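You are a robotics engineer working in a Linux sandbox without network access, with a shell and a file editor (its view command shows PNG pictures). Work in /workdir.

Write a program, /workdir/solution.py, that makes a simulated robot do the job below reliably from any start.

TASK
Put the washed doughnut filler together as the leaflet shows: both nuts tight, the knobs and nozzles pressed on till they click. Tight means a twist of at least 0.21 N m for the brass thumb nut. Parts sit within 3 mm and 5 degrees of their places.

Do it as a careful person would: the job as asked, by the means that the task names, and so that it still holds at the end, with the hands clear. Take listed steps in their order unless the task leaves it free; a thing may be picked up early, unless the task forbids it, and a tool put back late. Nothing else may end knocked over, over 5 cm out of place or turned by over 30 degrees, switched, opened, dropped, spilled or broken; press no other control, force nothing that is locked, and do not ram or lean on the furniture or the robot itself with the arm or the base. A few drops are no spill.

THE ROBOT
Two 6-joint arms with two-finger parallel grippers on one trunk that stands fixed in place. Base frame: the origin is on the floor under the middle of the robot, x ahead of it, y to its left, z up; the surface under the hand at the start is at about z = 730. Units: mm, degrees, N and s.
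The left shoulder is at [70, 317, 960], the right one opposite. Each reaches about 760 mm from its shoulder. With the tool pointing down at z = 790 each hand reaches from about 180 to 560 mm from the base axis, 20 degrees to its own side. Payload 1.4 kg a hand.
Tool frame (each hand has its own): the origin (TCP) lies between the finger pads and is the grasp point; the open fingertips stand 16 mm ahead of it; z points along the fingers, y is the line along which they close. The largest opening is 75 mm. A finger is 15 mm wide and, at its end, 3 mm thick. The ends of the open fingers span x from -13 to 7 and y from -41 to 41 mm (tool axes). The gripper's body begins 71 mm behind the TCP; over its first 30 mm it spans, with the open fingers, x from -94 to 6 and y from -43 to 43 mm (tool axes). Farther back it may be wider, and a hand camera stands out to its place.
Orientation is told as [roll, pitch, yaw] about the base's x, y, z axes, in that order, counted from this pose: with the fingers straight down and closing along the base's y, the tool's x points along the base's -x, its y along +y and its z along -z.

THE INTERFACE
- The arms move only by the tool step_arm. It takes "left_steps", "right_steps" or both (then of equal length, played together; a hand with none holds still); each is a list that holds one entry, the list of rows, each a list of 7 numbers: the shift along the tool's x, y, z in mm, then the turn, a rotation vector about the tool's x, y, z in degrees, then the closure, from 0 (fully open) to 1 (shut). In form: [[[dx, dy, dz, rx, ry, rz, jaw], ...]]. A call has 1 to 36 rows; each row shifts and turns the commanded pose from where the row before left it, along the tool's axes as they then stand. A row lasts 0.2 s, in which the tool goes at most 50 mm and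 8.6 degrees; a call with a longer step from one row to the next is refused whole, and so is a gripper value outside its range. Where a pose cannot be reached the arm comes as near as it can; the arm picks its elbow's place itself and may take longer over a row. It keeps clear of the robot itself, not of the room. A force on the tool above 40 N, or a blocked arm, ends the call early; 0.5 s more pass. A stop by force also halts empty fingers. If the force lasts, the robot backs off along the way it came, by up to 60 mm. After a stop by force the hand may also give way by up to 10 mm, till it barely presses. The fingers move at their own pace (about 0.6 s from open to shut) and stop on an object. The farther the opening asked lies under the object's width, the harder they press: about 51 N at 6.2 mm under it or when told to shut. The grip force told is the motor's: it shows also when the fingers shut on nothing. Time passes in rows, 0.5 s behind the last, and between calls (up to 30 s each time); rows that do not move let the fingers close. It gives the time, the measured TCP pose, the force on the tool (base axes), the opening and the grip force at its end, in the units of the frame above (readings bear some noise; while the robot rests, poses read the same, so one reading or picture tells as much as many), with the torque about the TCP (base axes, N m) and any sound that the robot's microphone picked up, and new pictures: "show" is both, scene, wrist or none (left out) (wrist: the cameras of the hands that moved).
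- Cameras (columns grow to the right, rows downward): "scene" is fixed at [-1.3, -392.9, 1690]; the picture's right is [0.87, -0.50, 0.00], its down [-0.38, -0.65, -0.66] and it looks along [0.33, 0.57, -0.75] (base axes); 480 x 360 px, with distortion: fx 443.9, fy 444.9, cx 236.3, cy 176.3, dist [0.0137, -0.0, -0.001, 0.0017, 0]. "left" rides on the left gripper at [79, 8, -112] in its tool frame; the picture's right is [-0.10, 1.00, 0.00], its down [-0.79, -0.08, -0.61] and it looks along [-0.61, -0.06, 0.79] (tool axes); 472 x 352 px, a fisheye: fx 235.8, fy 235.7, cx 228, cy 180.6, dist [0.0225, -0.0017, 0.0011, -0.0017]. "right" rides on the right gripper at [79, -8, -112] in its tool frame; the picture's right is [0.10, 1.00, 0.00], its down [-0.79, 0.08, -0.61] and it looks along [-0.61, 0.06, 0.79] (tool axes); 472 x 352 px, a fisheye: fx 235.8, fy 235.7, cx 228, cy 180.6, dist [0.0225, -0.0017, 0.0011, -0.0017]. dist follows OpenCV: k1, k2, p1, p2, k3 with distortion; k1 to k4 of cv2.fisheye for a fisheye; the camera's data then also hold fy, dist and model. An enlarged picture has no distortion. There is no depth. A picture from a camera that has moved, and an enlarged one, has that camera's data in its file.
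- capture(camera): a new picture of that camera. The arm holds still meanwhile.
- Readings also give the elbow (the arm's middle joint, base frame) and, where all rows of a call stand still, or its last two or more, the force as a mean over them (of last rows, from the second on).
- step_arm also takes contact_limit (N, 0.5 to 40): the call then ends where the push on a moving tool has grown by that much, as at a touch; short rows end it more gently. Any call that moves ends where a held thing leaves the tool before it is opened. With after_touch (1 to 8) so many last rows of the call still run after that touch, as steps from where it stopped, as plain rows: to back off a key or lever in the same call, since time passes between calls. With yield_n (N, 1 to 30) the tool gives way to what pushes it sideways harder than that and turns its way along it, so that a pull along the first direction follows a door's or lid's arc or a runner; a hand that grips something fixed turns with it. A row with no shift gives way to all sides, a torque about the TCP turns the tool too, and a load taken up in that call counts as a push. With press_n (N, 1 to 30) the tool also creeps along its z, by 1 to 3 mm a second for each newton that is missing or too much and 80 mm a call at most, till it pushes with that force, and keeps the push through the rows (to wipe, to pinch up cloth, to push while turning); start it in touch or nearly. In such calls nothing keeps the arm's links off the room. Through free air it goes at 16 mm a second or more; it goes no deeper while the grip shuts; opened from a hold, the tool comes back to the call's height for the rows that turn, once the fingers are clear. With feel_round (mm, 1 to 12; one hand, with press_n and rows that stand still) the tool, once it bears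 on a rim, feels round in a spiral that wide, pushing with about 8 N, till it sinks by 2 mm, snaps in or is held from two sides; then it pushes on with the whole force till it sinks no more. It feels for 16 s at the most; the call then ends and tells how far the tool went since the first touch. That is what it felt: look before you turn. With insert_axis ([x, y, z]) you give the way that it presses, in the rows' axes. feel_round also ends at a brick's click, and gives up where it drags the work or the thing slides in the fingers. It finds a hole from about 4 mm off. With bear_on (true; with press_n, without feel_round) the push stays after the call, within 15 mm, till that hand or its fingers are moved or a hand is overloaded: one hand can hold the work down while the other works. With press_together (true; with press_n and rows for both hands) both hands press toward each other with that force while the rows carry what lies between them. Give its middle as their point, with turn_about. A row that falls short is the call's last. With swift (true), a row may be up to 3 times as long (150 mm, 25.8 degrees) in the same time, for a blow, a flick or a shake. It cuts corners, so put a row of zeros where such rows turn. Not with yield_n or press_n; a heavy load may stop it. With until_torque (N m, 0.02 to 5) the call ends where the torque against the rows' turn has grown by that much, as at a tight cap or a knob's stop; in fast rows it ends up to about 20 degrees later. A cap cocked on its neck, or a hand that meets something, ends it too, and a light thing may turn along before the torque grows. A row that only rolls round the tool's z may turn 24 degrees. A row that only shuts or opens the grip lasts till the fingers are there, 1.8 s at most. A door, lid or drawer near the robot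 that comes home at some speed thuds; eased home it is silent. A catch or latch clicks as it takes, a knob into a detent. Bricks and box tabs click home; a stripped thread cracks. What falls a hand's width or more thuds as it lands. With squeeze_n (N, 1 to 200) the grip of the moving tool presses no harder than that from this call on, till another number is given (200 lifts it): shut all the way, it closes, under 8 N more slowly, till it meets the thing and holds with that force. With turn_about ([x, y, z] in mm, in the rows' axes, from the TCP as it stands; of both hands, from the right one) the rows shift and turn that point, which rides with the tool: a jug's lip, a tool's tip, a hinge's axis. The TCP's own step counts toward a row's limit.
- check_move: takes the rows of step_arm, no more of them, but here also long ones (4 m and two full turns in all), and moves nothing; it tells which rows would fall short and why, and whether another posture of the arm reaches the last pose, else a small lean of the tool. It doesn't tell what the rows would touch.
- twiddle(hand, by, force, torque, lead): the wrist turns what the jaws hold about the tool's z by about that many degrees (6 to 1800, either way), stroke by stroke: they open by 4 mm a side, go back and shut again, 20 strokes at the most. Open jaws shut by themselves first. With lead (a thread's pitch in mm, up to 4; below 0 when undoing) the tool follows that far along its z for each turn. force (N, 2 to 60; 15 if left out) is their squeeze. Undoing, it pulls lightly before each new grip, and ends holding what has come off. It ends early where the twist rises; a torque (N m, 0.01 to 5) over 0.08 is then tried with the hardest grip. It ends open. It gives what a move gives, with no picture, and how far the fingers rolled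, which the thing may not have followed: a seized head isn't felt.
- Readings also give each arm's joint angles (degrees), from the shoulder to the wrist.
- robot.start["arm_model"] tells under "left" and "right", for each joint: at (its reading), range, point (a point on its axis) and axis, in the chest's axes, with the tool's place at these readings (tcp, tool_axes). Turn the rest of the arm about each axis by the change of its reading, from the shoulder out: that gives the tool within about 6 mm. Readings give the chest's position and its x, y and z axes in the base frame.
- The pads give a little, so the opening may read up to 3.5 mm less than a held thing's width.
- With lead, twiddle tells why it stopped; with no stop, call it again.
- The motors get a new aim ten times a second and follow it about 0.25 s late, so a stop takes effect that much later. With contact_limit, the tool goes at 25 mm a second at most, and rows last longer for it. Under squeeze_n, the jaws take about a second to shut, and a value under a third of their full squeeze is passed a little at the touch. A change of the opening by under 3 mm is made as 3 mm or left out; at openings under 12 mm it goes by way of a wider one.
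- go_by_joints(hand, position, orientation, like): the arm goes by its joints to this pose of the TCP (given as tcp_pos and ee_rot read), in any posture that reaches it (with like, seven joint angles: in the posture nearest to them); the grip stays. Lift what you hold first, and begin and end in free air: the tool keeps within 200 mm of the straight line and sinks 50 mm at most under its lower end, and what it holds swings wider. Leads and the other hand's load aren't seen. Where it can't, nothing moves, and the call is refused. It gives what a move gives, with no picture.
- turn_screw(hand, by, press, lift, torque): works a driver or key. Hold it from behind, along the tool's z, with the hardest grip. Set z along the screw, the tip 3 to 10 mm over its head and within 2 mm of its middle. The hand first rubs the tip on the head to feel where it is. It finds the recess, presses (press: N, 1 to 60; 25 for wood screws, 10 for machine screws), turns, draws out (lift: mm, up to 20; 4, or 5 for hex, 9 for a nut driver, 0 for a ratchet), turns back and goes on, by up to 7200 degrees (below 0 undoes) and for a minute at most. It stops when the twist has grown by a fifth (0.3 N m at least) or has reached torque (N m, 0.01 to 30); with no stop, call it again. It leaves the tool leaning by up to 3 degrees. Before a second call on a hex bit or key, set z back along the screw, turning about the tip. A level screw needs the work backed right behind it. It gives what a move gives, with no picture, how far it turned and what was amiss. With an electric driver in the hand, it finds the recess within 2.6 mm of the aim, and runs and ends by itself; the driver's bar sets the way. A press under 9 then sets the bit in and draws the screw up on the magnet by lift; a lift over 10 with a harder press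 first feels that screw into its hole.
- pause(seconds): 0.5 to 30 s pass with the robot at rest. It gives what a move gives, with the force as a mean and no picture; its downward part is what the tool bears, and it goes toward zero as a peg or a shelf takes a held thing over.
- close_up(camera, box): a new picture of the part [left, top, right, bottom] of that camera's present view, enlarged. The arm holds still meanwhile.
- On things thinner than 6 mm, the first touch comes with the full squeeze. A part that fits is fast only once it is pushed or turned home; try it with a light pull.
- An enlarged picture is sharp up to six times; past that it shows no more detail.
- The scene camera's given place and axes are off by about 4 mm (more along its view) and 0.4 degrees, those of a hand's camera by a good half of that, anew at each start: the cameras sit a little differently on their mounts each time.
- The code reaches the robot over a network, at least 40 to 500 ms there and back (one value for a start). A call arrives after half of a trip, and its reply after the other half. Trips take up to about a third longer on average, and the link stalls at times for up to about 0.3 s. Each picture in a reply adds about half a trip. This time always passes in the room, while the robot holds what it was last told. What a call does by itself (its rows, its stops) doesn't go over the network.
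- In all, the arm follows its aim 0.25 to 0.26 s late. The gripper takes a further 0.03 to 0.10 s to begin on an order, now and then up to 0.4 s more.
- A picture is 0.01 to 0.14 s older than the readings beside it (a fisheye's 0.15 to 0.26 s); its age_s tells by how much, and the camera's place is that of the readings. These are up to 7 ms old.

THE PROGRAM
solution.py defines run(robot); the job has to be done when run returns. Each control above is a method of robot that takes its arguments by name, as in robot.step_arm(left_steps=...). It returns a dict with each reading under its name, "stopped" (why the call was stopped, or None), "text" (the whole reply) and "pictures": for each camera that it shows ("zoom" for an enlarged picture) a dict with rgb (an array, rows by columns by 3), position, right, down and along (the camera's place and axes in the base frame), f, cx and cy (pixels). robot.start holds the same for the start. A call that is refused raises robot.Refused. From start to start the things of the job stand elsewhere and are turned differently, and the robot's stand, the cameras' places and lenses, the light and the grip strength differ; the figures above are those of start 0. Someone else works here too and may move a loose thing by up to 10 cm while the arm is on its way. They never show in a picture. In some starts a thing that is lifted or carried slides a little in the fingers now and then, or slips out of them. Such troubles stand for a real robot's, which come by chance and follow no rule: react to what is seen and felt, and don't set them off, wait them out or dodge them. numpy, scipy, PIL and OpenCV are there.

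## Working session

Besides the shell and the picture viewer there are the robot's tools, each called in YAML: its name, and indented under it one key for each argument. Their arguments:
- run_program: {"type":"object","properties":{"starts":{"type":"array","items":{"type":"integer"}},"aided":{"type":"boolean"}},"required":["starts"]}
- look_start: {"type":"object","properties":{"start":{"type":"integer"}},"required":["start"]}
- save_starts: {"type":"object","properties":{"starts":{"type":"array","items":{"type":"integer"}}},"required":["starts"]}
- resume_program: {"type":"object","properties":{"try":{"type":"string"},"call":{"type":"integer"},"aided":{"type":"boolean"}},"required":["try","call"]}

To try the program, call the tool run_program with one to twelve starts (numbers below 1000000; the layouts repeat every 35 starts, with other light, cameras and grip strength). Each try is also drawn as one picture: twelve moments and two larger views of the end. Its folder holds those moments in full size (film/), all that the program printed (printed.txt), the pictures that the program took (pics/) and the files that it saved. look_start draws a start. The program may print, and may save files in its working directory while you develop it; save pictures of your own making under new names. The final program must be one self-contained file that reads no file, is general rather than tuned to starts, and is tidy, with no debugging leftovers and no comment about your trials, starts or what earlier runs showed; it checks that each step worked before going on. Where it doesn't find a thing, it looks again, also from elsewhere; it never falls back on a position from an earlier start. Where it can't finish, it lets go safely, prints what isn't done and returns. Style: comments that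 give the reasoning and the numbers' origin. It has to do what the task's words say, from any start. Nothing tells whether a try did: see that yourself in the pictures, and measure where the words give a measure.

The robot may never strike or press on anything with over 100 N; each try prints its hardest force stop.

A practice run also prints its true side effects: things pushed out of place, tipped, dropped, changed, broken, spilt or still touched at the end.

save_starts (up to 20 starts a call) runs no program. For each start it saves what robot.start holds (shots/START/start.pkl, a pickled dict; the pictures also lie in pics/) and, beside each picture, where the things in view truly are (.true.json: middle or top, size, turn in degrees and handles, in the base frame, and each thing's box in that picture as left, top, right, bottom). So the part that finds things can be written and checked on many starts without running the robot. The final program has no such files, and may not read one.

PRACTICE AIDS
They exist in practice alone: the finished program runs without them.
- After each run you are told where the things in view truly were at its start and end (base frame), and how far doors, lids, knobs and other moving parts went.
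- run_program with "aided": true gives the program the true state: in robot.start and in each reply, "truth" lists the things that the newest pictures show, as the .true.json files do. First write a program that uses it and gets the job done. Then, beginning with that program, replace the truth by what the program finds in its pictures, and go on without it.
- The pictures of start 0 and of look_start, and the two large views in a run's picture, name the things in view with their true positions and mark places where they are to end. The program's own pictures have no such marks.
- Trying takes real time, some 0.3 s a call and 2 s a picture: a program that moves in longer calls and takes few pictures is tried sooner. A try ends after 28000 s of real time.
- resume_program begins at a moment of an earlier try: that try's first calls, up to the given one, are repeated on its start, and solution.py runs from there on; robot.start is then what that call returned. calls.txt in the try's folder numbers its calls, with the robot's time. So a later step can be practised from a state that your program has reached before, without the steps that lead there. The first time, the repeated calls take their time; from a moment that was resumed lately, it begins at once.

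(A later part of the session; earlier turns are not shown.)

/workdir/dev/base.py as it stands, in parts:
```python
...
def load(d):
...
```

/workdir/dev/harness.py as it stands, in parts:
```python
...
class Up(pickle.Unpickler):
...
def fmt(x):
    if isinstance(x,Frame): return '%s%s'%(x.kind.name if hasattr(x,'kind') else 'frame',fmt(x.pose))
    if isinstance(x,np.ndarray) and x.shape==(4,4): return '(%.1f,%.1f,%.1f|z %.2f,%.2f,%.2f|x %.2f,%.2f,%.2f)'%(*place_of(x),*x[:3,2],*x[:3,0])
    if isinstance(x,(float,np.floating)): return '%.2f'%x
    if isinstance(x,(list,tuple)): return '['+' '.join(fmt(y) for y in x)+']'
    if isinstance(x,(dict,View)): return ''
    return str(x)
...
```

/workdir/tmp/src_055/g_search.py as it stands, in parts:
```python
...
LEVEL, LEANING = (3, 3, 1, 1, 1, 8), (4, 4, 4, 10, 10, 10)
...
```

```bash
cd /workdir && cat src/e_scene.py src/d_view.py
```

```text
# ---------------------------------------------------------------------------------------------
# What is where. The arms' links, the cameras and all things form a tree of frames whose small
# errors are the state of one Kalman filter; each picture corrects them by the edges it shows.
# ---------------------------------------------------------------------------------------------
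class Frame:
    """A pose within a parent: a known motion (a joint, say), then a part that is estimated."""

    def __init__(self, parent, local, slot=None, shape=None):
        self.parent, self.local, self.slot, self.shape = parent, local, slot, shape
        self.motion = np.eye(4)
        self.pivot = place_of(local).copy()

    @property
    def base(self):
        return self.parent.pose @ self.motion if self.parent else self.motion

    @property
    def pose(self):
        return self.base @ self.local


class Scene:
    SIZE = 6 * 53

    def __init__(self):
        self.frames = []
        self.cov = np.zeros((self.SIZE, self.SIZE))
        self.things = []     # the frames that fill space
        self.anchor = self.add(None, np.eye(4), [0] * 6, BODY)    # bolted down: all else is told from it

    def add(self, parent, local, doubt, shape=None):
        start = 6 * len(self.frames)
        self.frames.append(Frame(parent, local, slice(start, start + 6), shape))
        self.reset(self.frames[-1], parent, local, doubt)
        return self.frames[-1]

    def reset(self, frame, parent, local, doubt, pivot=None):
        """Start a frame afresh; doubt is along and about the parent's axes, in mm and degrees."""
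        frame.parent, frame.local = parent, local
        frame.pivot = place_of(local).copy() if pivot is None else pivot
        self.cov[frame.slot] = self.cov[:, frame.slot] = 0
        self.loosen(frame, doubt)

    def set_down(self, frame, pose, doubt):
        self.reset(frame, self.anchor, inverse(self.anchor.pose) @ pose, doubt)

    def lose(self, part):
        """Stop counting on a part. Its frame stays where it was last, as a hint for the search."""
        self.set_down(part, part.pose, [0] * 6)
        self.things.remove(part)

    def loosen(self, frame, doubt):
        self.cov[frame.slot, frame.slot] += np.diag(np.square(doubt))

    def fade(self, frame, share, doubt):
        """Keep only a share of what is known of an error that is `doubt` in size."""
        frame.local = between(np.eye(4), frame.local, share)
        self.cov[frame.slot] *= share
        self.cov[:, frame.slot] *= share
        self.loosen(frame, np.multiply(doubt, np.sqrt(1 - share ** 2)))

    def save(self):
        return self.cov.copy(), [(f, f.parent, f.local, f.pivot) for f in self.frames]

    def restore(self, state):
        self.cov = state[0].copy()
        for frame, parent, local, pivot in state[1]:
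            frame.parent, frame.local, frame.pivot = parent, local, pivot

    def solids(self, without=()):
        return [s for thing in self.things if thing not in without for s in thing.shape.solids_at(thing.pose)]

    def lever(self, frame, about):
        """The matrix that turns the state into this frame's twist about a point."""
        matrix = np.zeros((6, self.SIZE))
        while frame:
            if frame.slot:
                base = frame.base
                axes, arm = base[:3, :3], about - apply(base, frame.pivot[None])[0]
                block = matrix[:, frame.slot]
                block[:3, :3] = block[3:, 3:] = axes
                block[:3, 3:] = np.radians(np.cross(axes.T, arm).T)
            frame = frame.parent
        return matrix

    def samples(self, view, things, solids):
        """For each thing, which of its edge samples the view should show."""
        points = [thing.shape.outline(thing.pose, view.eye)[0] for thing in things]
        joined = np.concatenate(points)
        seen = view.shows(joined)
        seen[seen] = in_sight(solids, joined[seen], view.eye)
        return np.split(seen, np.cumsum([len(p) for p in points])[:-1])

    def first_guess(self, things, view):
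        """The state that explains the sideways shift at which the things' edges match best."""
        masks = self.samples(view, things, self.solids())
        points, tangents = (np.concatenate(a)[np.concatenate(masks)][::3]
                            for a in zip(*[thing.shape.outline(thing.pose, view.eye) for thing in things]))
        if len(points) < 20:
            return np.zeros(self.SIZE)
        about = points.mean(0)
        across = np.linalg.svd(unit(about - view.eye)[None])[2][1:]
        largest = things[np.argmax([mask.sum() for mask in masks])]
        row = across @ (self.lever(largest, about) - self.lever(view.camera, about))[:3]
        cov = row @ self.cov @ row.T + 0.3 * np.eye(2)
        shifts = lattice(*[np.linspace(-4, 4, 35)] * 2)
        shifts = shifts[norm(shifts) <= 4] @ np.linalg.cholesky(cov).T
        votes = view.votes(points, tangents, shifts @ across, 2)[0]
        return self.cov @ row.T @ np.linalg.solve(cov, shifts[np.argmax(votes)])

    def fit(self, things, views, rounds=5, widest=10.0, guess=None):
        """Correct the state by the things' edges. Gives each thing's (matched, expected) samples.

        The search for an edge is as wide as the filter's doubt at first, and narrows each round.
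        """
        start = np.array([frame.local for frame in self.frames])
        pivots = np.array([frame.pivot for frame in self.frames])

        def move_to(state):
            for frame, local in zip(self.frames, nudge(start, state.reshape(-1, 6)[:len(start)], pivots)):
                frame.local = local
            for view in views:
                view.pose = view.camera.pose
            return state

        offset = move_to(np.zeros(self.SIZE) if guess is None else guess)
        others = self.solids(things)
        for count in range(rounds):
            tally = {thing: np.zeros(2) for thing in things}
            if count % 3 == 0:
                solids = others + [s for thing in things for s in thing.shape.solids_at(thing.pose)]
                seen = [self.samples(view, things, solids) for view in views]
            rows, misses = [np.zeros((1, self.SIZE))], [np.zeros(1)]
            for view, masks in zip(views, seen):
                for thing, mask in zip(things, masks):
                    if mask.sum() >= 4:
                        width = max(0, 1 - count / (rounds - 2))
                        row, miss, matched = self.measure(view, thing, mask, widest, width)
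                        rows.append(row)
                        misses.append(miss)
                        tally[thing] += matched
            rows, misses = np.concatenate(rows), np.concatenate(misses)
            spread = self.cov @ rows.T
            gain = np.linalg.solve(rows @ spread + np.eye(len(rows)), spread.T).T
            offset = move_to(gain @ (misses + rows @ offset))
        self.cov -= gain @ spread.T
        self.cov = (self.cov + self.cov.T) / 2
        return tally

    def measure(self, view, thing, mask, widest, width):
        """One thing's edges in one view, boiled down to six equations of unit variance."""
        points, tangents = (a[mask] for a in thing.shape.outline(thing.pose, view.eye))
        lines = view.lines(points, tangents)
        moved = view.project(points[:, None] + 0.1 * np.eye(3)) - lines[0][:, None]
        per_mm = (moved * lines[2][:, None]).sum(2) / 0.1
        about = points.mean(0)
        jacobian = np.hstack([per_mm, np.radians(np.cross(points - about, per_mm))])
        lever = self.lever(thing, about) - self.lever(view.camera, about)
        spread = np.sqrt(((jacobian @ (lever @ self.cov @ lever.T)) * jacobian).sum(1).clip(0))
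        # In the end an edge may be off by a pixel, or by the 0.4 mm that the shapes are true to.
        least = np.hypot(1.0, 0.4 * norm(per_mm))
        doubt = least * np.maximum(1, np.minimum(1.3 * spread, widest) / least) ** width
        miss, weight = view.edges_near(lines, doubt)
        scale = 0.6 * np.sqrt(weight) / doubt    # neighbouring samples share their errors
        packed = np.linalg.qr(np.column_stack([jacobian, miss]) * scale[:, None], mode="r")[:6]
        fresh = view.fresh[view.cell(lines[0])]
        return packed[:, :6] @ lever, packed[:, 6], (weight @ fresh, fresh.sum())

    def kept(self, view, things):
        outlines = [(*(a[mask] for a in thing.shape.outline(thing.pose, view.eye)), thing.shape.step)
                    for thing, mask in zip(things, self.samples(view, things, self.solids()))]
        return view.kept(Frame(self.anchor, inverse(self.anchor.pose) @ view.pose), outlines)


# ---------------------------------------------------------------------------------------------
# Pictures
# ---------------------------------------------------------------------------------------------
class View:
    """One picture, and the frame of the camera that took it."""

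    def __init__(self, picture, camera, blinds=(), white=None, screens=()):
        """Blinds are the corners of things right before the lens, screens the solids of the robot farther off."""
        self.camera, self.pose, self.screens = camera, camera.pose, list(screens)
        self.focal = np.array([picture["f"], picture.get("fy", picture["f"])], np.float32)
        self.centre = np.array([picture["cx"], picture["cy"]], np.float32)
        self.fisheye = picture["dist"] if picture.get("model") == "fisheye" else None
        rgb = cv2.GaussianBlur(picture["rgb"].astype(np.float32), (0, 0), 0.7)
        self.white = white_of(rgb) if white is None else white
        self.image = np.clip(rgb * (130 / self.white), 0, 255).astype(np.uint8)
        self.grain = 0.4 + 1.5 * np.percentile(norm(np.diff(rgb[::3], axis=1) * 130 / self.white), 35) / 3 ** 0.5
        self.clear = np.zeros(rgb.shape[:2], np.uint8)
        self.clear[4:-4, 4:-4] = 1
        if self.fisheye is not None:   # the lens leaves the corners black, from 1.15 f on
            self.clear &= norm(np.indices(self.clear.shape).T - self.centre[::-1]).T < 1.13 * self.focal[0]
        self.whole, self.maps, self.matched = self.clear, {}, 0
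        self.blind(blinds)

    def blind(self, blinds):
        clear = self.whole.copy()
        for corners in blinds:
            hull = cv2.convexHull(np.clip(self.project(corners), -3000, 3000).astype(np.int32))
            cv2.fillConvexPoly(clear, hull, 0)
        self.clear = self.fresh = cv2.erode(clear, np.ones((5, 5), np.uint8))

    def kept(self, camera, outlines):
        """The view for a later search, blind to the edges that known things account for."""
        view = copy.copy(self)
        view.camera, view.maps, view.fresh = camera, {}, self.fresh.copy()
        for points, tangents, step in outlines:
            ends = self.project(points[:, None] + 0.6 * step * tangents[:, None] * [[-1], [1]])
            cv2.polylines(view.fresh, np.round(ends).astype(np.int32), False, 0, 4)
        return view

    @property
    def eye(self):
        return place_of(self.pose)

    def project(self, points):
        local = (points - self.eye.astype(points.dtype)) @ self.pose[:3, :3].astype(points.dtype)
        if self.fisheye is None:
            scale = 1 / np.maximum(local[..., 2], 1e-3)
        else:
            off_axis = np.hypot(local[..., 0], local[..., 1]) + 1e-6
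            theta = np.arctan2(off_axis, local[..., 2])
            k1, k2, k3, k4 = map(float, self.fisheye)
            square = np.minimum(theta * theta, 1.5)
            scale = theta * (1 + square * (k1 + square * (k2 + square * (k3 + square * k4)))) / off_axis
        return local[..., :2] * scale[..., None] * self.focal + self.centre

    def cell(self, pixels):
        """Row and column of the nearest pixel; outside the picture, of its (masked) border."""
        height, width = self.clear.shape
        return (np.clip(pixels[..., 1] + 0.5, 0, height - 1).astype(int),
                np.clip(pixels[..., 0] + 0.5, 0, width - 1).astype(int))

    def shows(self, points):
        return (self.clear[self.cell(self.project(points))] > 0) & in_sight(self.screens, points, self.eye)

    def tint(self, points, colour):
        """How like a colour the picture is at these points, from 0 to 1."""
        rgb, (shares, stray, level) = self.image[self.cell(self.project(points))] + 3.0, colour
        too_bright = (rgb.mean(-1) - level).clip(0) / 15
        return np.exp(-0.5 * ((norm(rgb / rgb.sum(-1, keepdims=True) - shares) / stray) ** 2 + too_bright ** 2))

    def lines(self, points, tangents):
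        """Where edge samples show: pixels, and unit vectors along and across the edge."""
        pixels = self.project(points)
        along = unit(self.project(points + 0.1 * tangents) - pixels)
        return pixels, along, along[..., ::-1] * [-1, 1]

    def edges_near(self, lines, doubt):
        """For each sample, how far across it the likeliest edge lies (px) and its weight (0 to 1)."""
        pixels, along, across = lines
        half = int(min(26, 2.5 * doubt.max() + 3))
        steps = np.arange(-half, half + 1.0)
        spots = np.float32(pixels[:, None] + steps[:, None] * across[:, None])
        picture = self.image.astype(np.float32)
        before, middle, after = (cv2.remap(picture, spots + np.float32(side * along[:, None]), None,
                                           cv2.INTER_LINEAR, borderMode=cv2.BORDER_REPLICATE)
                                 for side in (-1.5, 0, 1.5))
        profile = (before + middle + after) / 3
        # Grey levels per pixel across the edge, less what an edge of another direction would add.
        slope = (norm(profile[:, 2:] - profile[:, :-2]) / 2 - 0.2 * norm(after - before)[:, 1:-1]) / 3 ** 0.5
        left, here, right = slope[:, :-2], slope[:, 1:-1], slope[:, 2:]
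        peaks = here * (here >= left) * (here >= right)
        steps = steps[2:-2]
        best = np.argmax(np.minimum(peaks, 12) * np.exp(-0.5 * (steps / doubt[:, None]) ** 2), 1)
        left, here, right, peak = (a[np.arange(len(best)), best] for a in (left, here, right, peaks))
        miss = steps[best] + np.clip(0.5 * (left - right) / (left - 2 * here + right - 1e-6), -0.5, 0.5)
        return miss, self.strength(peak) / (1 + (miss / (0.8 * doubt)) ** 2) ** 2

    def strength(self, slope):
        """0 for a slope that the picture's grain may give, 1 for one that is surely an edge."""
        return np.clip((slope - self.grain) / (1 + self.grain), 0, 1)

    def edge_maps(self, slack):
        """For each of 8 directions: is there such an edge within `slack` px, beyond chance?"""
        if slack not in self.maps:
            dx, dy = (cv2.Sobel(self.image, cv2.CV_32F, 1 - i, i, scale=1 / 8) for i in (0, 1))
            xx, xy, yy = ((a * b).mean(2) for a, b in ((dx, dx), (dx, dy), (dy, dy)))
            layers = []
            for a in np.arange(8) * np.pi / 8:
                square = np.abs(xx * np.cos(a) ** 2 + xy * np.sin(2 * a) + yy * np.sin(a) ** 2)
                slope = np.sqrt(square) - 2 * np.sqrt(np.abs(xx + yy - square))
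                layer = np.float32(self.strength(slope) * self.fresh)
                layer = cv2.dilate(layer, np.ones((2 * slack - 1,) * 2, np.uint8))
                layers.append(cv2.GaussianBlur(layer, (0, 0), 0.6 * slack))
            layers = np.array(layers)
            self.maps[slack] = np.int8(100 * (layers - 0.7 * layers.mean(0)))
        return self.maps[slack]

    def busy(self, points):
        """How much unexplained edge there is within some 10 px of each point."""
        if "busy" not in self.maps:
            self.maps["busy"] = cv2.blur(self.edge_maps(2).max(0).clip(0).astype(np.uint8), (21, 21))
        return self.maps["busy"][self.cell(self.project(points))] / 100

    def votes(self, points, tangents, offsets, slack):
        """The summed edge evidence for an outline at each of many offsets, and the samples' count."""
        across = self.lines(points, tangents)[2]
        layer = np.round(np.arctan2(across[:, 1], across[:, 0]) * 8 / np.pi).astype(int) % 8
        row, column = self.cell(self.project(np.float32(points) + np.float32(offsets[:, None])))
        clear = self.fresh[row, column]
        return (self.edge_maps(slack)[layer, row, column] * clear).sum(1) / 100, clear.sum(1)


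def camera_of(picture):
    """The pose of the camera that took a picture, as the robot tells it."""
    pose = shift(picture["position"])
    pose[:3, :3] = Rotation.from_matrix(np.transpose([picture[k] for k in ("right", "down", "along")])).as_matrix()
    return pose


def white_of(rgb):
    """The bench's colour: that of the bright and nearly grey pixels."""
    pixels = rgb[::4, ::4].reshape(-1, 3)
    pixels = pixels[np.ptp(pixels, axis=1) < 0.22 * pixels.max(1)]
    bright = pixels.sum(1)
    return np.median(pixels[bright > 0.6 * np.percentile(bright, 90)], 0) + 1
```

```bash
cd /workdir && cat > tmp/dl.py <<'E'
import sys; sys.path.insert(0,'/workdir/dev')
from harness import *
for p in sorted(glob.glob('/workdir/tmp/dumps/*_fit.pkl')):
    job,(part,gs,close,res)=Up(open(p,'rb')).load()
    print(os.path.basename(p),part.kind.name,len(close),'res %.2f'%res[0],fmt(res[1]),'L' if res[2] is LEANING else '', '| guess',fmt(gs[0][0]))
E
python tmp/dl.py; cat tmp/dump.py
```

```text
397_drop272_0282_fit.pkl plate 2 res 0.54 (467.4,63.8,750.2|z 0.06,0.08,-1.00|x 0.60,0.79,0.09) L | guess (466.9,56.3,747.9|z -0.00,0.00,-1.00|x 0.52,0.85,0.00)
397_drop272_0292_fit.pkl plate 2 res 0.02 (433.0,286.1,861.8|z 0.01,0.20,0.98|x 0.99,-0.16,0.02)  | guess (434.2,285.6,862.4|z -0.02,0.20,0.98|x 0.98,-0.17,0.05)
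397_drop272_0296_fit.pkl plate 2 res 0.06 (433.7,297.4,856.9|z -0.04,0.21,0.98|x 0.99,-0.12,0.06)  | guess (436.7,297.6,858.6|z -0.01,0.18,0.98|x 0.98,-0.17,0.05)
397_drop272_0300_fit.pkl plate 2 res 0.46 (467.5,63.9,749.9|z -0.06,-0.07,1.00|x 0.60,0.79,0.09) L | guess (465.5,57.5,747.9|z -0.00,-0.00,1.00|x 0.51,0.86,0.00)
397_drop583_0592_fit.pkl bar 1 res 0.21 (434.5,-175.1,742.0|z -0.00,-0.90,-0.43|x 0.01,0.43,-0.90) L | guess (419.8,-156.4,742.7|z -0.03,-1.00,0.00|x -0.00,-0.00,-1.00)
397_drop583_0599_fit.pkl bar 1 res 0.08 (464.9,-148.7,764.0|z 0.00,0.44,0.90|x -0.12,0.89,-0.44)  | guess (469.2,-150.1,765.5|z -0.10,0.01,0.99|x -0.08,1.00,-0.02)
397_drop583_0602_fit.pkl bar 1 res 0.02 (420.1,-153.3,743.1|z -0.02,1.00,0.00|x 0.01,0.00,-1.00)  | guess (412.9,-155.6,742.9|z -0.02,-1.00,0.00|x 0.00,-0.00,-1.00)
400_drop341_0351_fit.pkl plate 2 res 0.02 (465.2,13.9,748.8|z -0.02,-0.01,-1.00|x 0.28,0.96,-0.02)  | guess (446.4,16.4,748.0|z -0.01,-0.01,-1.00|x 0.30,0.95,-0.01)
400_drop341_0355_fit.pkl plate 2 res 0.52 (441.7,23.0,757.9|z -0.09,0.05,-1.00|x 0.36,0.93,0.01) L | guess (469.7,9.6,748.3|z -0.01,-0.01,-1.00|x 0.31,0.95,-0.01)
400_drop341_0364_fit.pkl plate 1 res 0.07 (423.5,266.6,853.1|z -0.18,0.06,0.98|x 0.96,-0.22,0.18)  | guess (425.4,265.2,853.1|z -0.19,0.04,0.98|x 0.95,-0.24,0.20)
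400_drop341_0368_fit.pkl plate 2 res 0.46 (467.3,12.9,755.4|z -0.09,0.05,-1.00|x 0.36,0.93,0.01) L | guess (473.7,7.1,747.7|z 0.00,-0.01,-1.00|x 0.30,0.95,-0.01)
401_drop265_0276_fit.pkl plate 1 res 0.05 (445.1,293.8,829.5|z 1.00,-0.00,0.00|x 0.00,-0.00,-1.00)  | guess (432.8,282.6,854.5|z 0.01,0.30,0.95|x 1.00,-0.00,-0.01)
401_drop265_0279_fit.pkl plate 1 res 0.22 (447.2,250.7,829.2|z 1.00,-0.00,-0.00|x -0.00,-0.01,-1.00)  | guess (432.8,266.8,851.9|z -0.02,0.31,0.95|x 1.00,0.01,0.02)
401_drop265_0294_fit.pkl plate 1 res 0.22 (546.5,282.9,755.2|z 1.00,-0.01,0.02|x 0.02,-0.00,-1.00)  | guess (543.4,289.2,760.9|z 1.00,-0.01,-0.03|x -0.03,0.00,-1.00)
402_drop260_0271_fit.pkl plate 1 res 0.02 (422.5,282.9,852.0|z 0.16,0.30,0.94|x 0.98,0.03,-0.18)  | guess (422.8,282.2,851.1|z 0.18,0.30,0.94|x 0.98,0.01,-0.19)
402_drop260_0273_fit.pkl plate 1 res 0.00 (411.6,273.5,829.8|z -0.96,0.27,0.00|x -0.00,-0.00,-1.00)  | guess (421.7,271.2,855.7|z -0.09,-0.00,1.00|x 1.00,-0.01,0.09)
402_drop260_0277_fit.pkl plate 2 res 0.22 (454.7,99.0,737.5|z -0.00,-0.00,-1.00|x 0.50,0.87,-0.00)  | guess (440.5,108.7,736.4|z 0.01,0.01,-1.00|x 0.50,0.86,0.01)
402_drop260_0289_fit.pkl plate 2 res 0.27 (488.1,53.5,766.5|z 0.49,0.87,-0.00|x -0.01,-0.00,-1.00)  | guess (481.4,58.0,766.4|z 0.49,0.87,0.00|x -0.00,0.00,-1.00)
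404_drop317_0326_fit.pkl plate 1 res 0.30 (350.6,-29.3,747.5|z -0.01,0.02,-1.00|x 0.02,1.00,0.02)  | guess (351.7,-29.8,747.7|z -0.01,-0.00,-1.00|x 0.02,1.00,-0.00)
404_drop317_0335_fit.pkl plate 1 res 0.57 (352.5,-30.6,755.0|z -0.01,-0.32,-0.95|x 0.02,0.95,-0.32) L | guess (352.2,-30.1,750.7|z 0.01,0.03,1.00|x 0.02,1.00,-0.03)
405_drop378_0390_fit.pkl plate 2 res 0.20 (323.1,243.6,736.7|z 0.01,0.01,-1.00|x 0.98,0.19,0.01)  | guess (322.6,243.7,736.2|z -0.00,0.00,-1.00|x 0.98,0.20,-0.00)
405_drop378_0400_fit.pkl plate 2 res 0.27 (334.8,186.4,745.4|z -0.01,-0.02,-1.00|x 0.98,0.21,-0.01) L | guess (338.7,196.8,736.3|z 0.00,0.01,-1.00|x 0.97,0.25,0.00)
406_drop277_0293_fit.pkl plate 2 res 0.10 (377.3,286.7,735.7|z -0.00,-0.02,-1.00|x 1.00,-0.06,-0.00)  | guess (377.1,287.0,735.9|z -0.00,-0.01,-1.00|x 1.00,-0.02,-0.00)
406_drop277_0297_fit.pkl plate 2 res 0.43 (321.9,284.5,736.6|z 0.00,-0.01,1.00|x 0.99,-0.10,-0.00)  | guess (322.3,284.7,736.0|z 0.00,-0.00,1.00|x 1.00,-0.04,-0.00)
407_drop368_0378_fit.pkl plate 2 res 0.29 (426.3,8.8,748.1|z 0.02,-0.00,-1.00|x 0.25,0.97,0.00)  | guess (427.3,8.7,748.1|z 0.01,-0.00,-1.00|x 0.26,0.97,0.00)
407_drop368_0387_fit.pkl plate 2 res 0.33 (416.9,9.9,749.6|z -0.02,0.01,-1.00|x 0.23,0.97,0.00)  | guess (438.6,5.1,747.7|z 0.01,0.01,-1.00|x 0.23,0.97,0.01)
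408_drop277_0287_fit.pkl plate 2 res 0.39 (392.4,-21.9,754.1|z -0.02,0.26,0.97|x -0.07,0.96,-0.26)  | guess (392.1,-22.3,754.9|z -0.02,0.28,0.96|x -0.07,0.96,-0.28)
408_drop627_0637_fit.pkl bar 2 res 0.29 (397.7,-81.9,761.2|z 0.01,-0.07,1.00|x -0.09,0.99,0.07)  | guess (400.6,-84.5,756.0|z -0.05,0.26,0.96|x -0.08,0.96,-0.26)
# dump.py start checkpoint : replays with the old sources, pickles the job at each search and best_fit
import sys,os; os.environ['SRC']='/workdir/tmp/src_055'; sys.path.insert(0,'/workdir/dev')
import harness as H
from harness import *
s,ck,step=sys.argv[1],sys.argv[2],int(sys.argv[3])
job=replay('057_start'+s,ck); H.note=lambda *a:None; H.log=lambda *a:None; H.print=lambda *a:None
os.makedirs('/workdir/tmp/dumps',exist_ok=True); cnt=[0]
def dump(tag,x):
    for v in job.views: v.maps={}
    with open('/workdir/tmp/dumps/%s_%s_%04d_%s.pkl'%(s,ck,S.n,tag),'wb') as f: Pk(f).dump((job,x))
class Stop(BaseException): pass
o1,o2=Bench.search,Bench.best_fit
def search(self,parts,places,holes):
    cnt[0]+=1
    if cnt[0]>2: raise Stop
    dump('search',(parts,places,holes)); return o1(self,parts,places,holes)
def best_fit(self,part,guesses,close):
    r=o2(self,part,guesses,close)
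    for v in close: v.maps={}
    dump('fit',(part,guesses,close,r)); return r
Bench.search,Bench.best_fit=search,best_fit
name,seat,action=list(job.steps())[1:][step]
try:
    for count in range(1,4):
        try:
            for arm in job.left,job.right: arm.margin=np.interp(count,(1,4),(CLEAR,GRAZING))
            action(2.0*count); break
        except Mishap as e: pass
except (Stop,AssertionError,EOFError) as e: print(s,ck,repr(e))
```

```bash
cd /workdir && cat > tmp/dv.py <<'E'
import sys; sys.path.insert(0,'/workdir/dev')
from harness import *
ims=[]
for n in sys.argv[1:]:
    job,(part,gs,close,res)=Up(open(glob.glob('/workdir/tmp/dumps/%s*_fit.pkl'%n)[0],'rb')).load()
    ims+=[cv2.resize(v.image,(640,int(640*v.image.shape[0]/v.image.shape[1]))) for v in [close[0]]]
h=max(i.shape[0] for i in ims); ims=[np.pad(i,((0,h-i.shape[0]),(0,0),(0,0))) for i in ims]
while len(ims)%3: ims.append(0*ims[0])
cv2.imwrite('/workdir/tmp/s.png',np.vstack([np.hstack(ims[i:i+3]) for i in range(0,len(ims),3)])[...,::-1])
E
python tmp/dv.py 405_drop378_0400 404_drop317_0335 400_drop341_0355 402_drop260_0289 397_drop583_0592 397_drop272_0282
```

```text
(no output)
```

View /workdir/tmp/s.png

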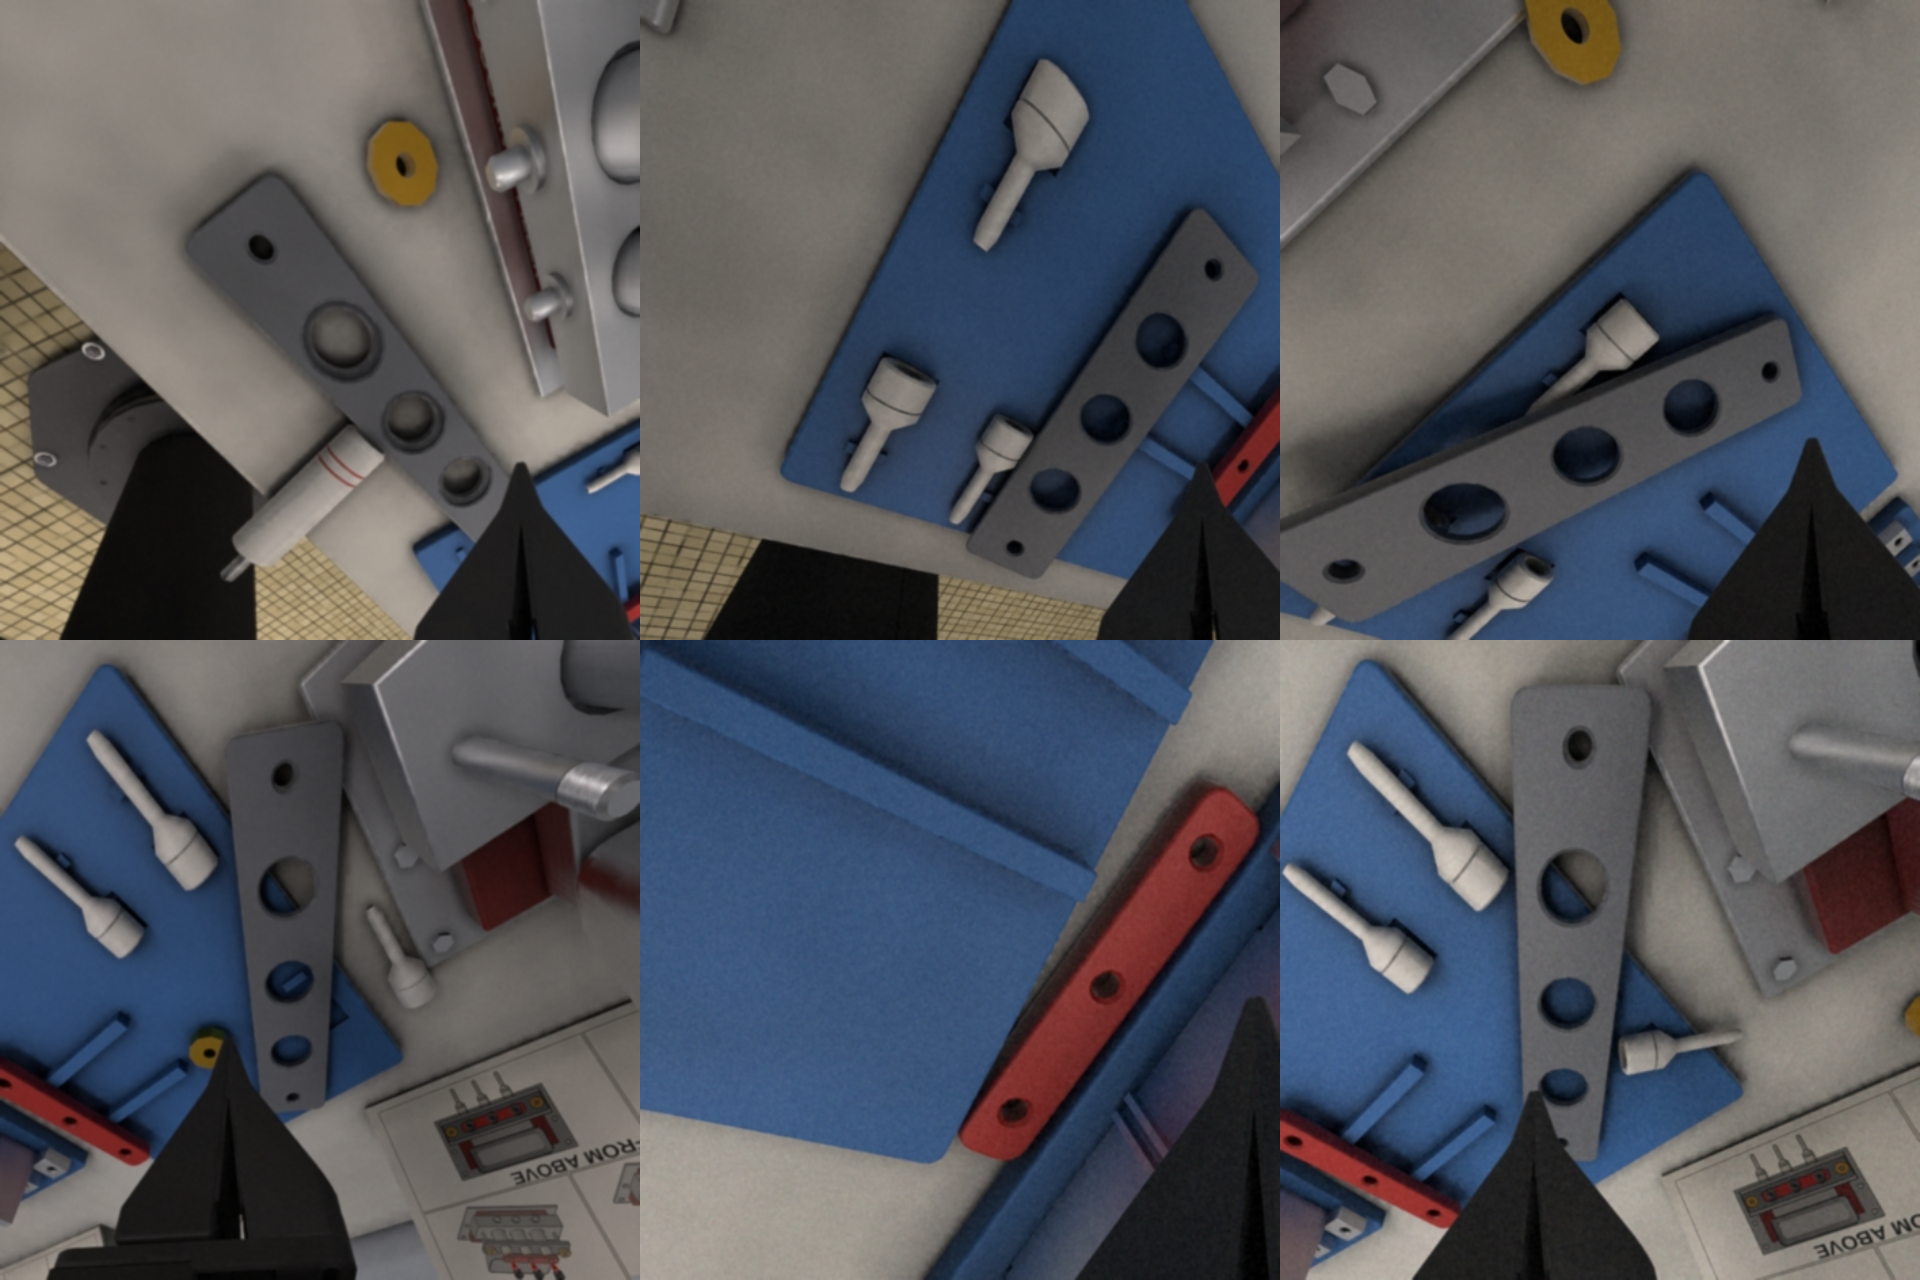

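```bash
cd /workdir && cat src/b_shape.py | sed -n 1,110p
```

```text
# ---------------------------------------------------------------------------------------------
# Shapes: what a thing fills (for clearance and sight lines) and which edges it shows.
# ---------------------------------------------------------------------------------------------
class Shape:
    """Boxes and cylinders, with samples (point, tangent) along the edges worth looking for."""

    def __init__(self, step=5.0, side_step=None):
        self.step, self.side_step = step, side_step or step
        self.solids = []   # (frame, half sizes, is a cylinder along the frame's z)
        self.cones = []    # (frame, r0, z0, r1, z1): round faces, whose outline depends on the view
        self.edges = np.zeros((0, 9))    # point, tangent, and for a hole's rim the normal of its face
        self.radius = 0    # of a ball

    def line(self, a, b):
        a, b = np.array(a, float), np.array(b, float)
        count = max(2, int(norm(b - a) / self.step))
        shares = np.linspace(0.06, 0.94, count)[:, None]   # corners are rounded
        self.add_edges(np.eye(4), a + shares * (b - a), np.tile(unit(b - a), (count, 1)))

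    def ring(self, centre, radius, frame=np.eye(4), count=None, face=0):
        """A circle round the frame's z; that of a hole lies in a face that looks up (1) or down (-1)."""
        around = circle(count or max(12, int(8 * radius / self.step)))
        self.add_edges(frame, np.array(centre) + radius * around, np.cross(Z, around), face)

    def add_edges(self, frame, points, tangents, face=0):
        rows = np.hstack([apply(frame, points), tangents @ frame[:3, :3].T, 0 * points + face * frame[:3, 2]])
        self.edges = np.vstack([self.edges, rows])

    def box(self, xs, ys, zs, rims=(), corners=False, frame=np.eye(4)):
        """A box; `rims` are the heights at which its outline counts as an edge."""
        low, high = np.array([xs, ys, zs], float).T
        self.solids.append((frame @ shift((low + high) / 2), (high - low) / 2, False))
        for z in rims:
            for i in (0, 1):
                self.line((xs[0], ys[i], z), (xs[1], ys[i], z))
                self.line((xs[i], ys[0], z), (xs[i], ys[1], z))
        if corners:
            for x, y in itertools.product(xs, ys):
                self.line((x, y, zs[0]), (x, y, zs[1]))

    def lathe(self, sections, rings=(), frame=np.eye(4)):
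        """A round thing along the frame's z: sections (r0, z0, r1, z1) and edge rings (r, z)."""
        for r0, z0, r1, z1 in sections:
            r = (r0 + r1) / 2
            self.solids.append((frame @ shift((z0 + z1) / 2 * Z), np.array([r, r, (z1 - z0) / 2]), True))
            self.cones.append((frame, r0, z0, r1, z1))
        for r, z in rings:
            self.ring(z * Z, r, frame)

    def outline(self, pose, eye):
        """Points and tangents of all edges, hidden or not, at a pose (or a stack) from the eye."""
        eye = apply(inverse(pose), eye[None])
        spots, ways, faces = np.split(self.edges, 3, 1)
        # A hole that is seen from under 12 degrees is no more than a line, so it is sunk out of sight.
        points = [spots - 3 * faces * ((unit(eye - spots) * faces).sum(-1, keepdims=True) < 0.2)]
        tangents = [np.broadcast_to(ways, points[0].shape)]
        for frame, r0, z0, r1, z1 in self.cones:
            local = apply(inverse(frame), eye)
            # The sight line grazes a cone along the two generators at this angle from the eye.
            level = r0 + (r1 - r0) / (z1 - z0) * (local[..., 2] - z0)
            graze = np.arccos(np.clip(level / (norm(local[..., :2]) + 1e-6), -1, 1))
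            shares = np.linspace(0.1, 0.9, max(2, int((z1 - z0) / self.side_step)))[:, None]
            for side in (-1, 1):
                a = np.arctan2(local[..., 1], local[..., 0]) + side * graze
                out = np.stack([np.cos(a), np.sin(a), 0 * a], -1)
                along = (r1 - r0) * out + (z1 - z0) * Z
                points.append(apply(frame, r0 * out + z0 * Z + shares * along))
                tangents.append(np.broadcast_to(unit(along) @ frame[:3, :3].T, points[-1].shape))
        if self.radius:
            sight, share = unit(eye), self.radius / norm(eye)[..., None]
            across = unit(np.cross(sight, [0.01, 1, 0]))
            around = circle(24)
            out = around[:, :1] * across + around[:, 1:2] * np.cross(sight, across)
            points.append(self.radius * (share * sight + np.sqrt(np.abs(1 - share ** 2)) * out))
            tangents.append(np.cross(sight, out))
        return (apply(pose, np.concatenate(points, -2)),
                np.concatenate(tangents, -2) @ np.swapaxes(pose[..., :3, :3], -1, -2))

    @property
    def skin(self):
        """Points well inside the shape, at which a picture should have its colour."""
        spots = np.vstack([0.55 * np.eye(3), -0.55 * np.eye(3)])
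        return np.concatenate([apply(frame, spots * half) for frame, half, _ in self.solids])

    def hull(self):
        """Points all over the surface, some 12 mm apart."""
        points = []
        for frame, half, is_round in self.solids:
            xs, ys, zs = (np.linspace(-h, h, 2 + int(h / 7)) for h in half)
            section = half[0] * circle(8) if is_round else lattice(xs, ys, [0])
            points += [apply(frame, section + z * Z) for z in zs]
        return np.concatenate(points)

    def solids_at(self, pose):
        return [(pose @ frame, half, is_round) for frame, half, is_round in self.solids]


def circle(count):
    a = np.arange(count) * 2 * np.pi / count
    return np.stack([np.cos(a), np.sin(a), 0 * a], 1)


def gap(solids, points, reach=30.0):
    """Each point's distance from the nearest solid: below 0 inside, `reach` at the most."""
    flat = points.reshape(-1, 3)
    x, y, z = np.ascontiguousarray(flat.T, np.float32)
    spans = [(c.min() - reach, c.max() + reach) for c in (x, y, z)]
    result = np.full(len(flat), float(reach))
    for frame, half, is_round in solids:
```

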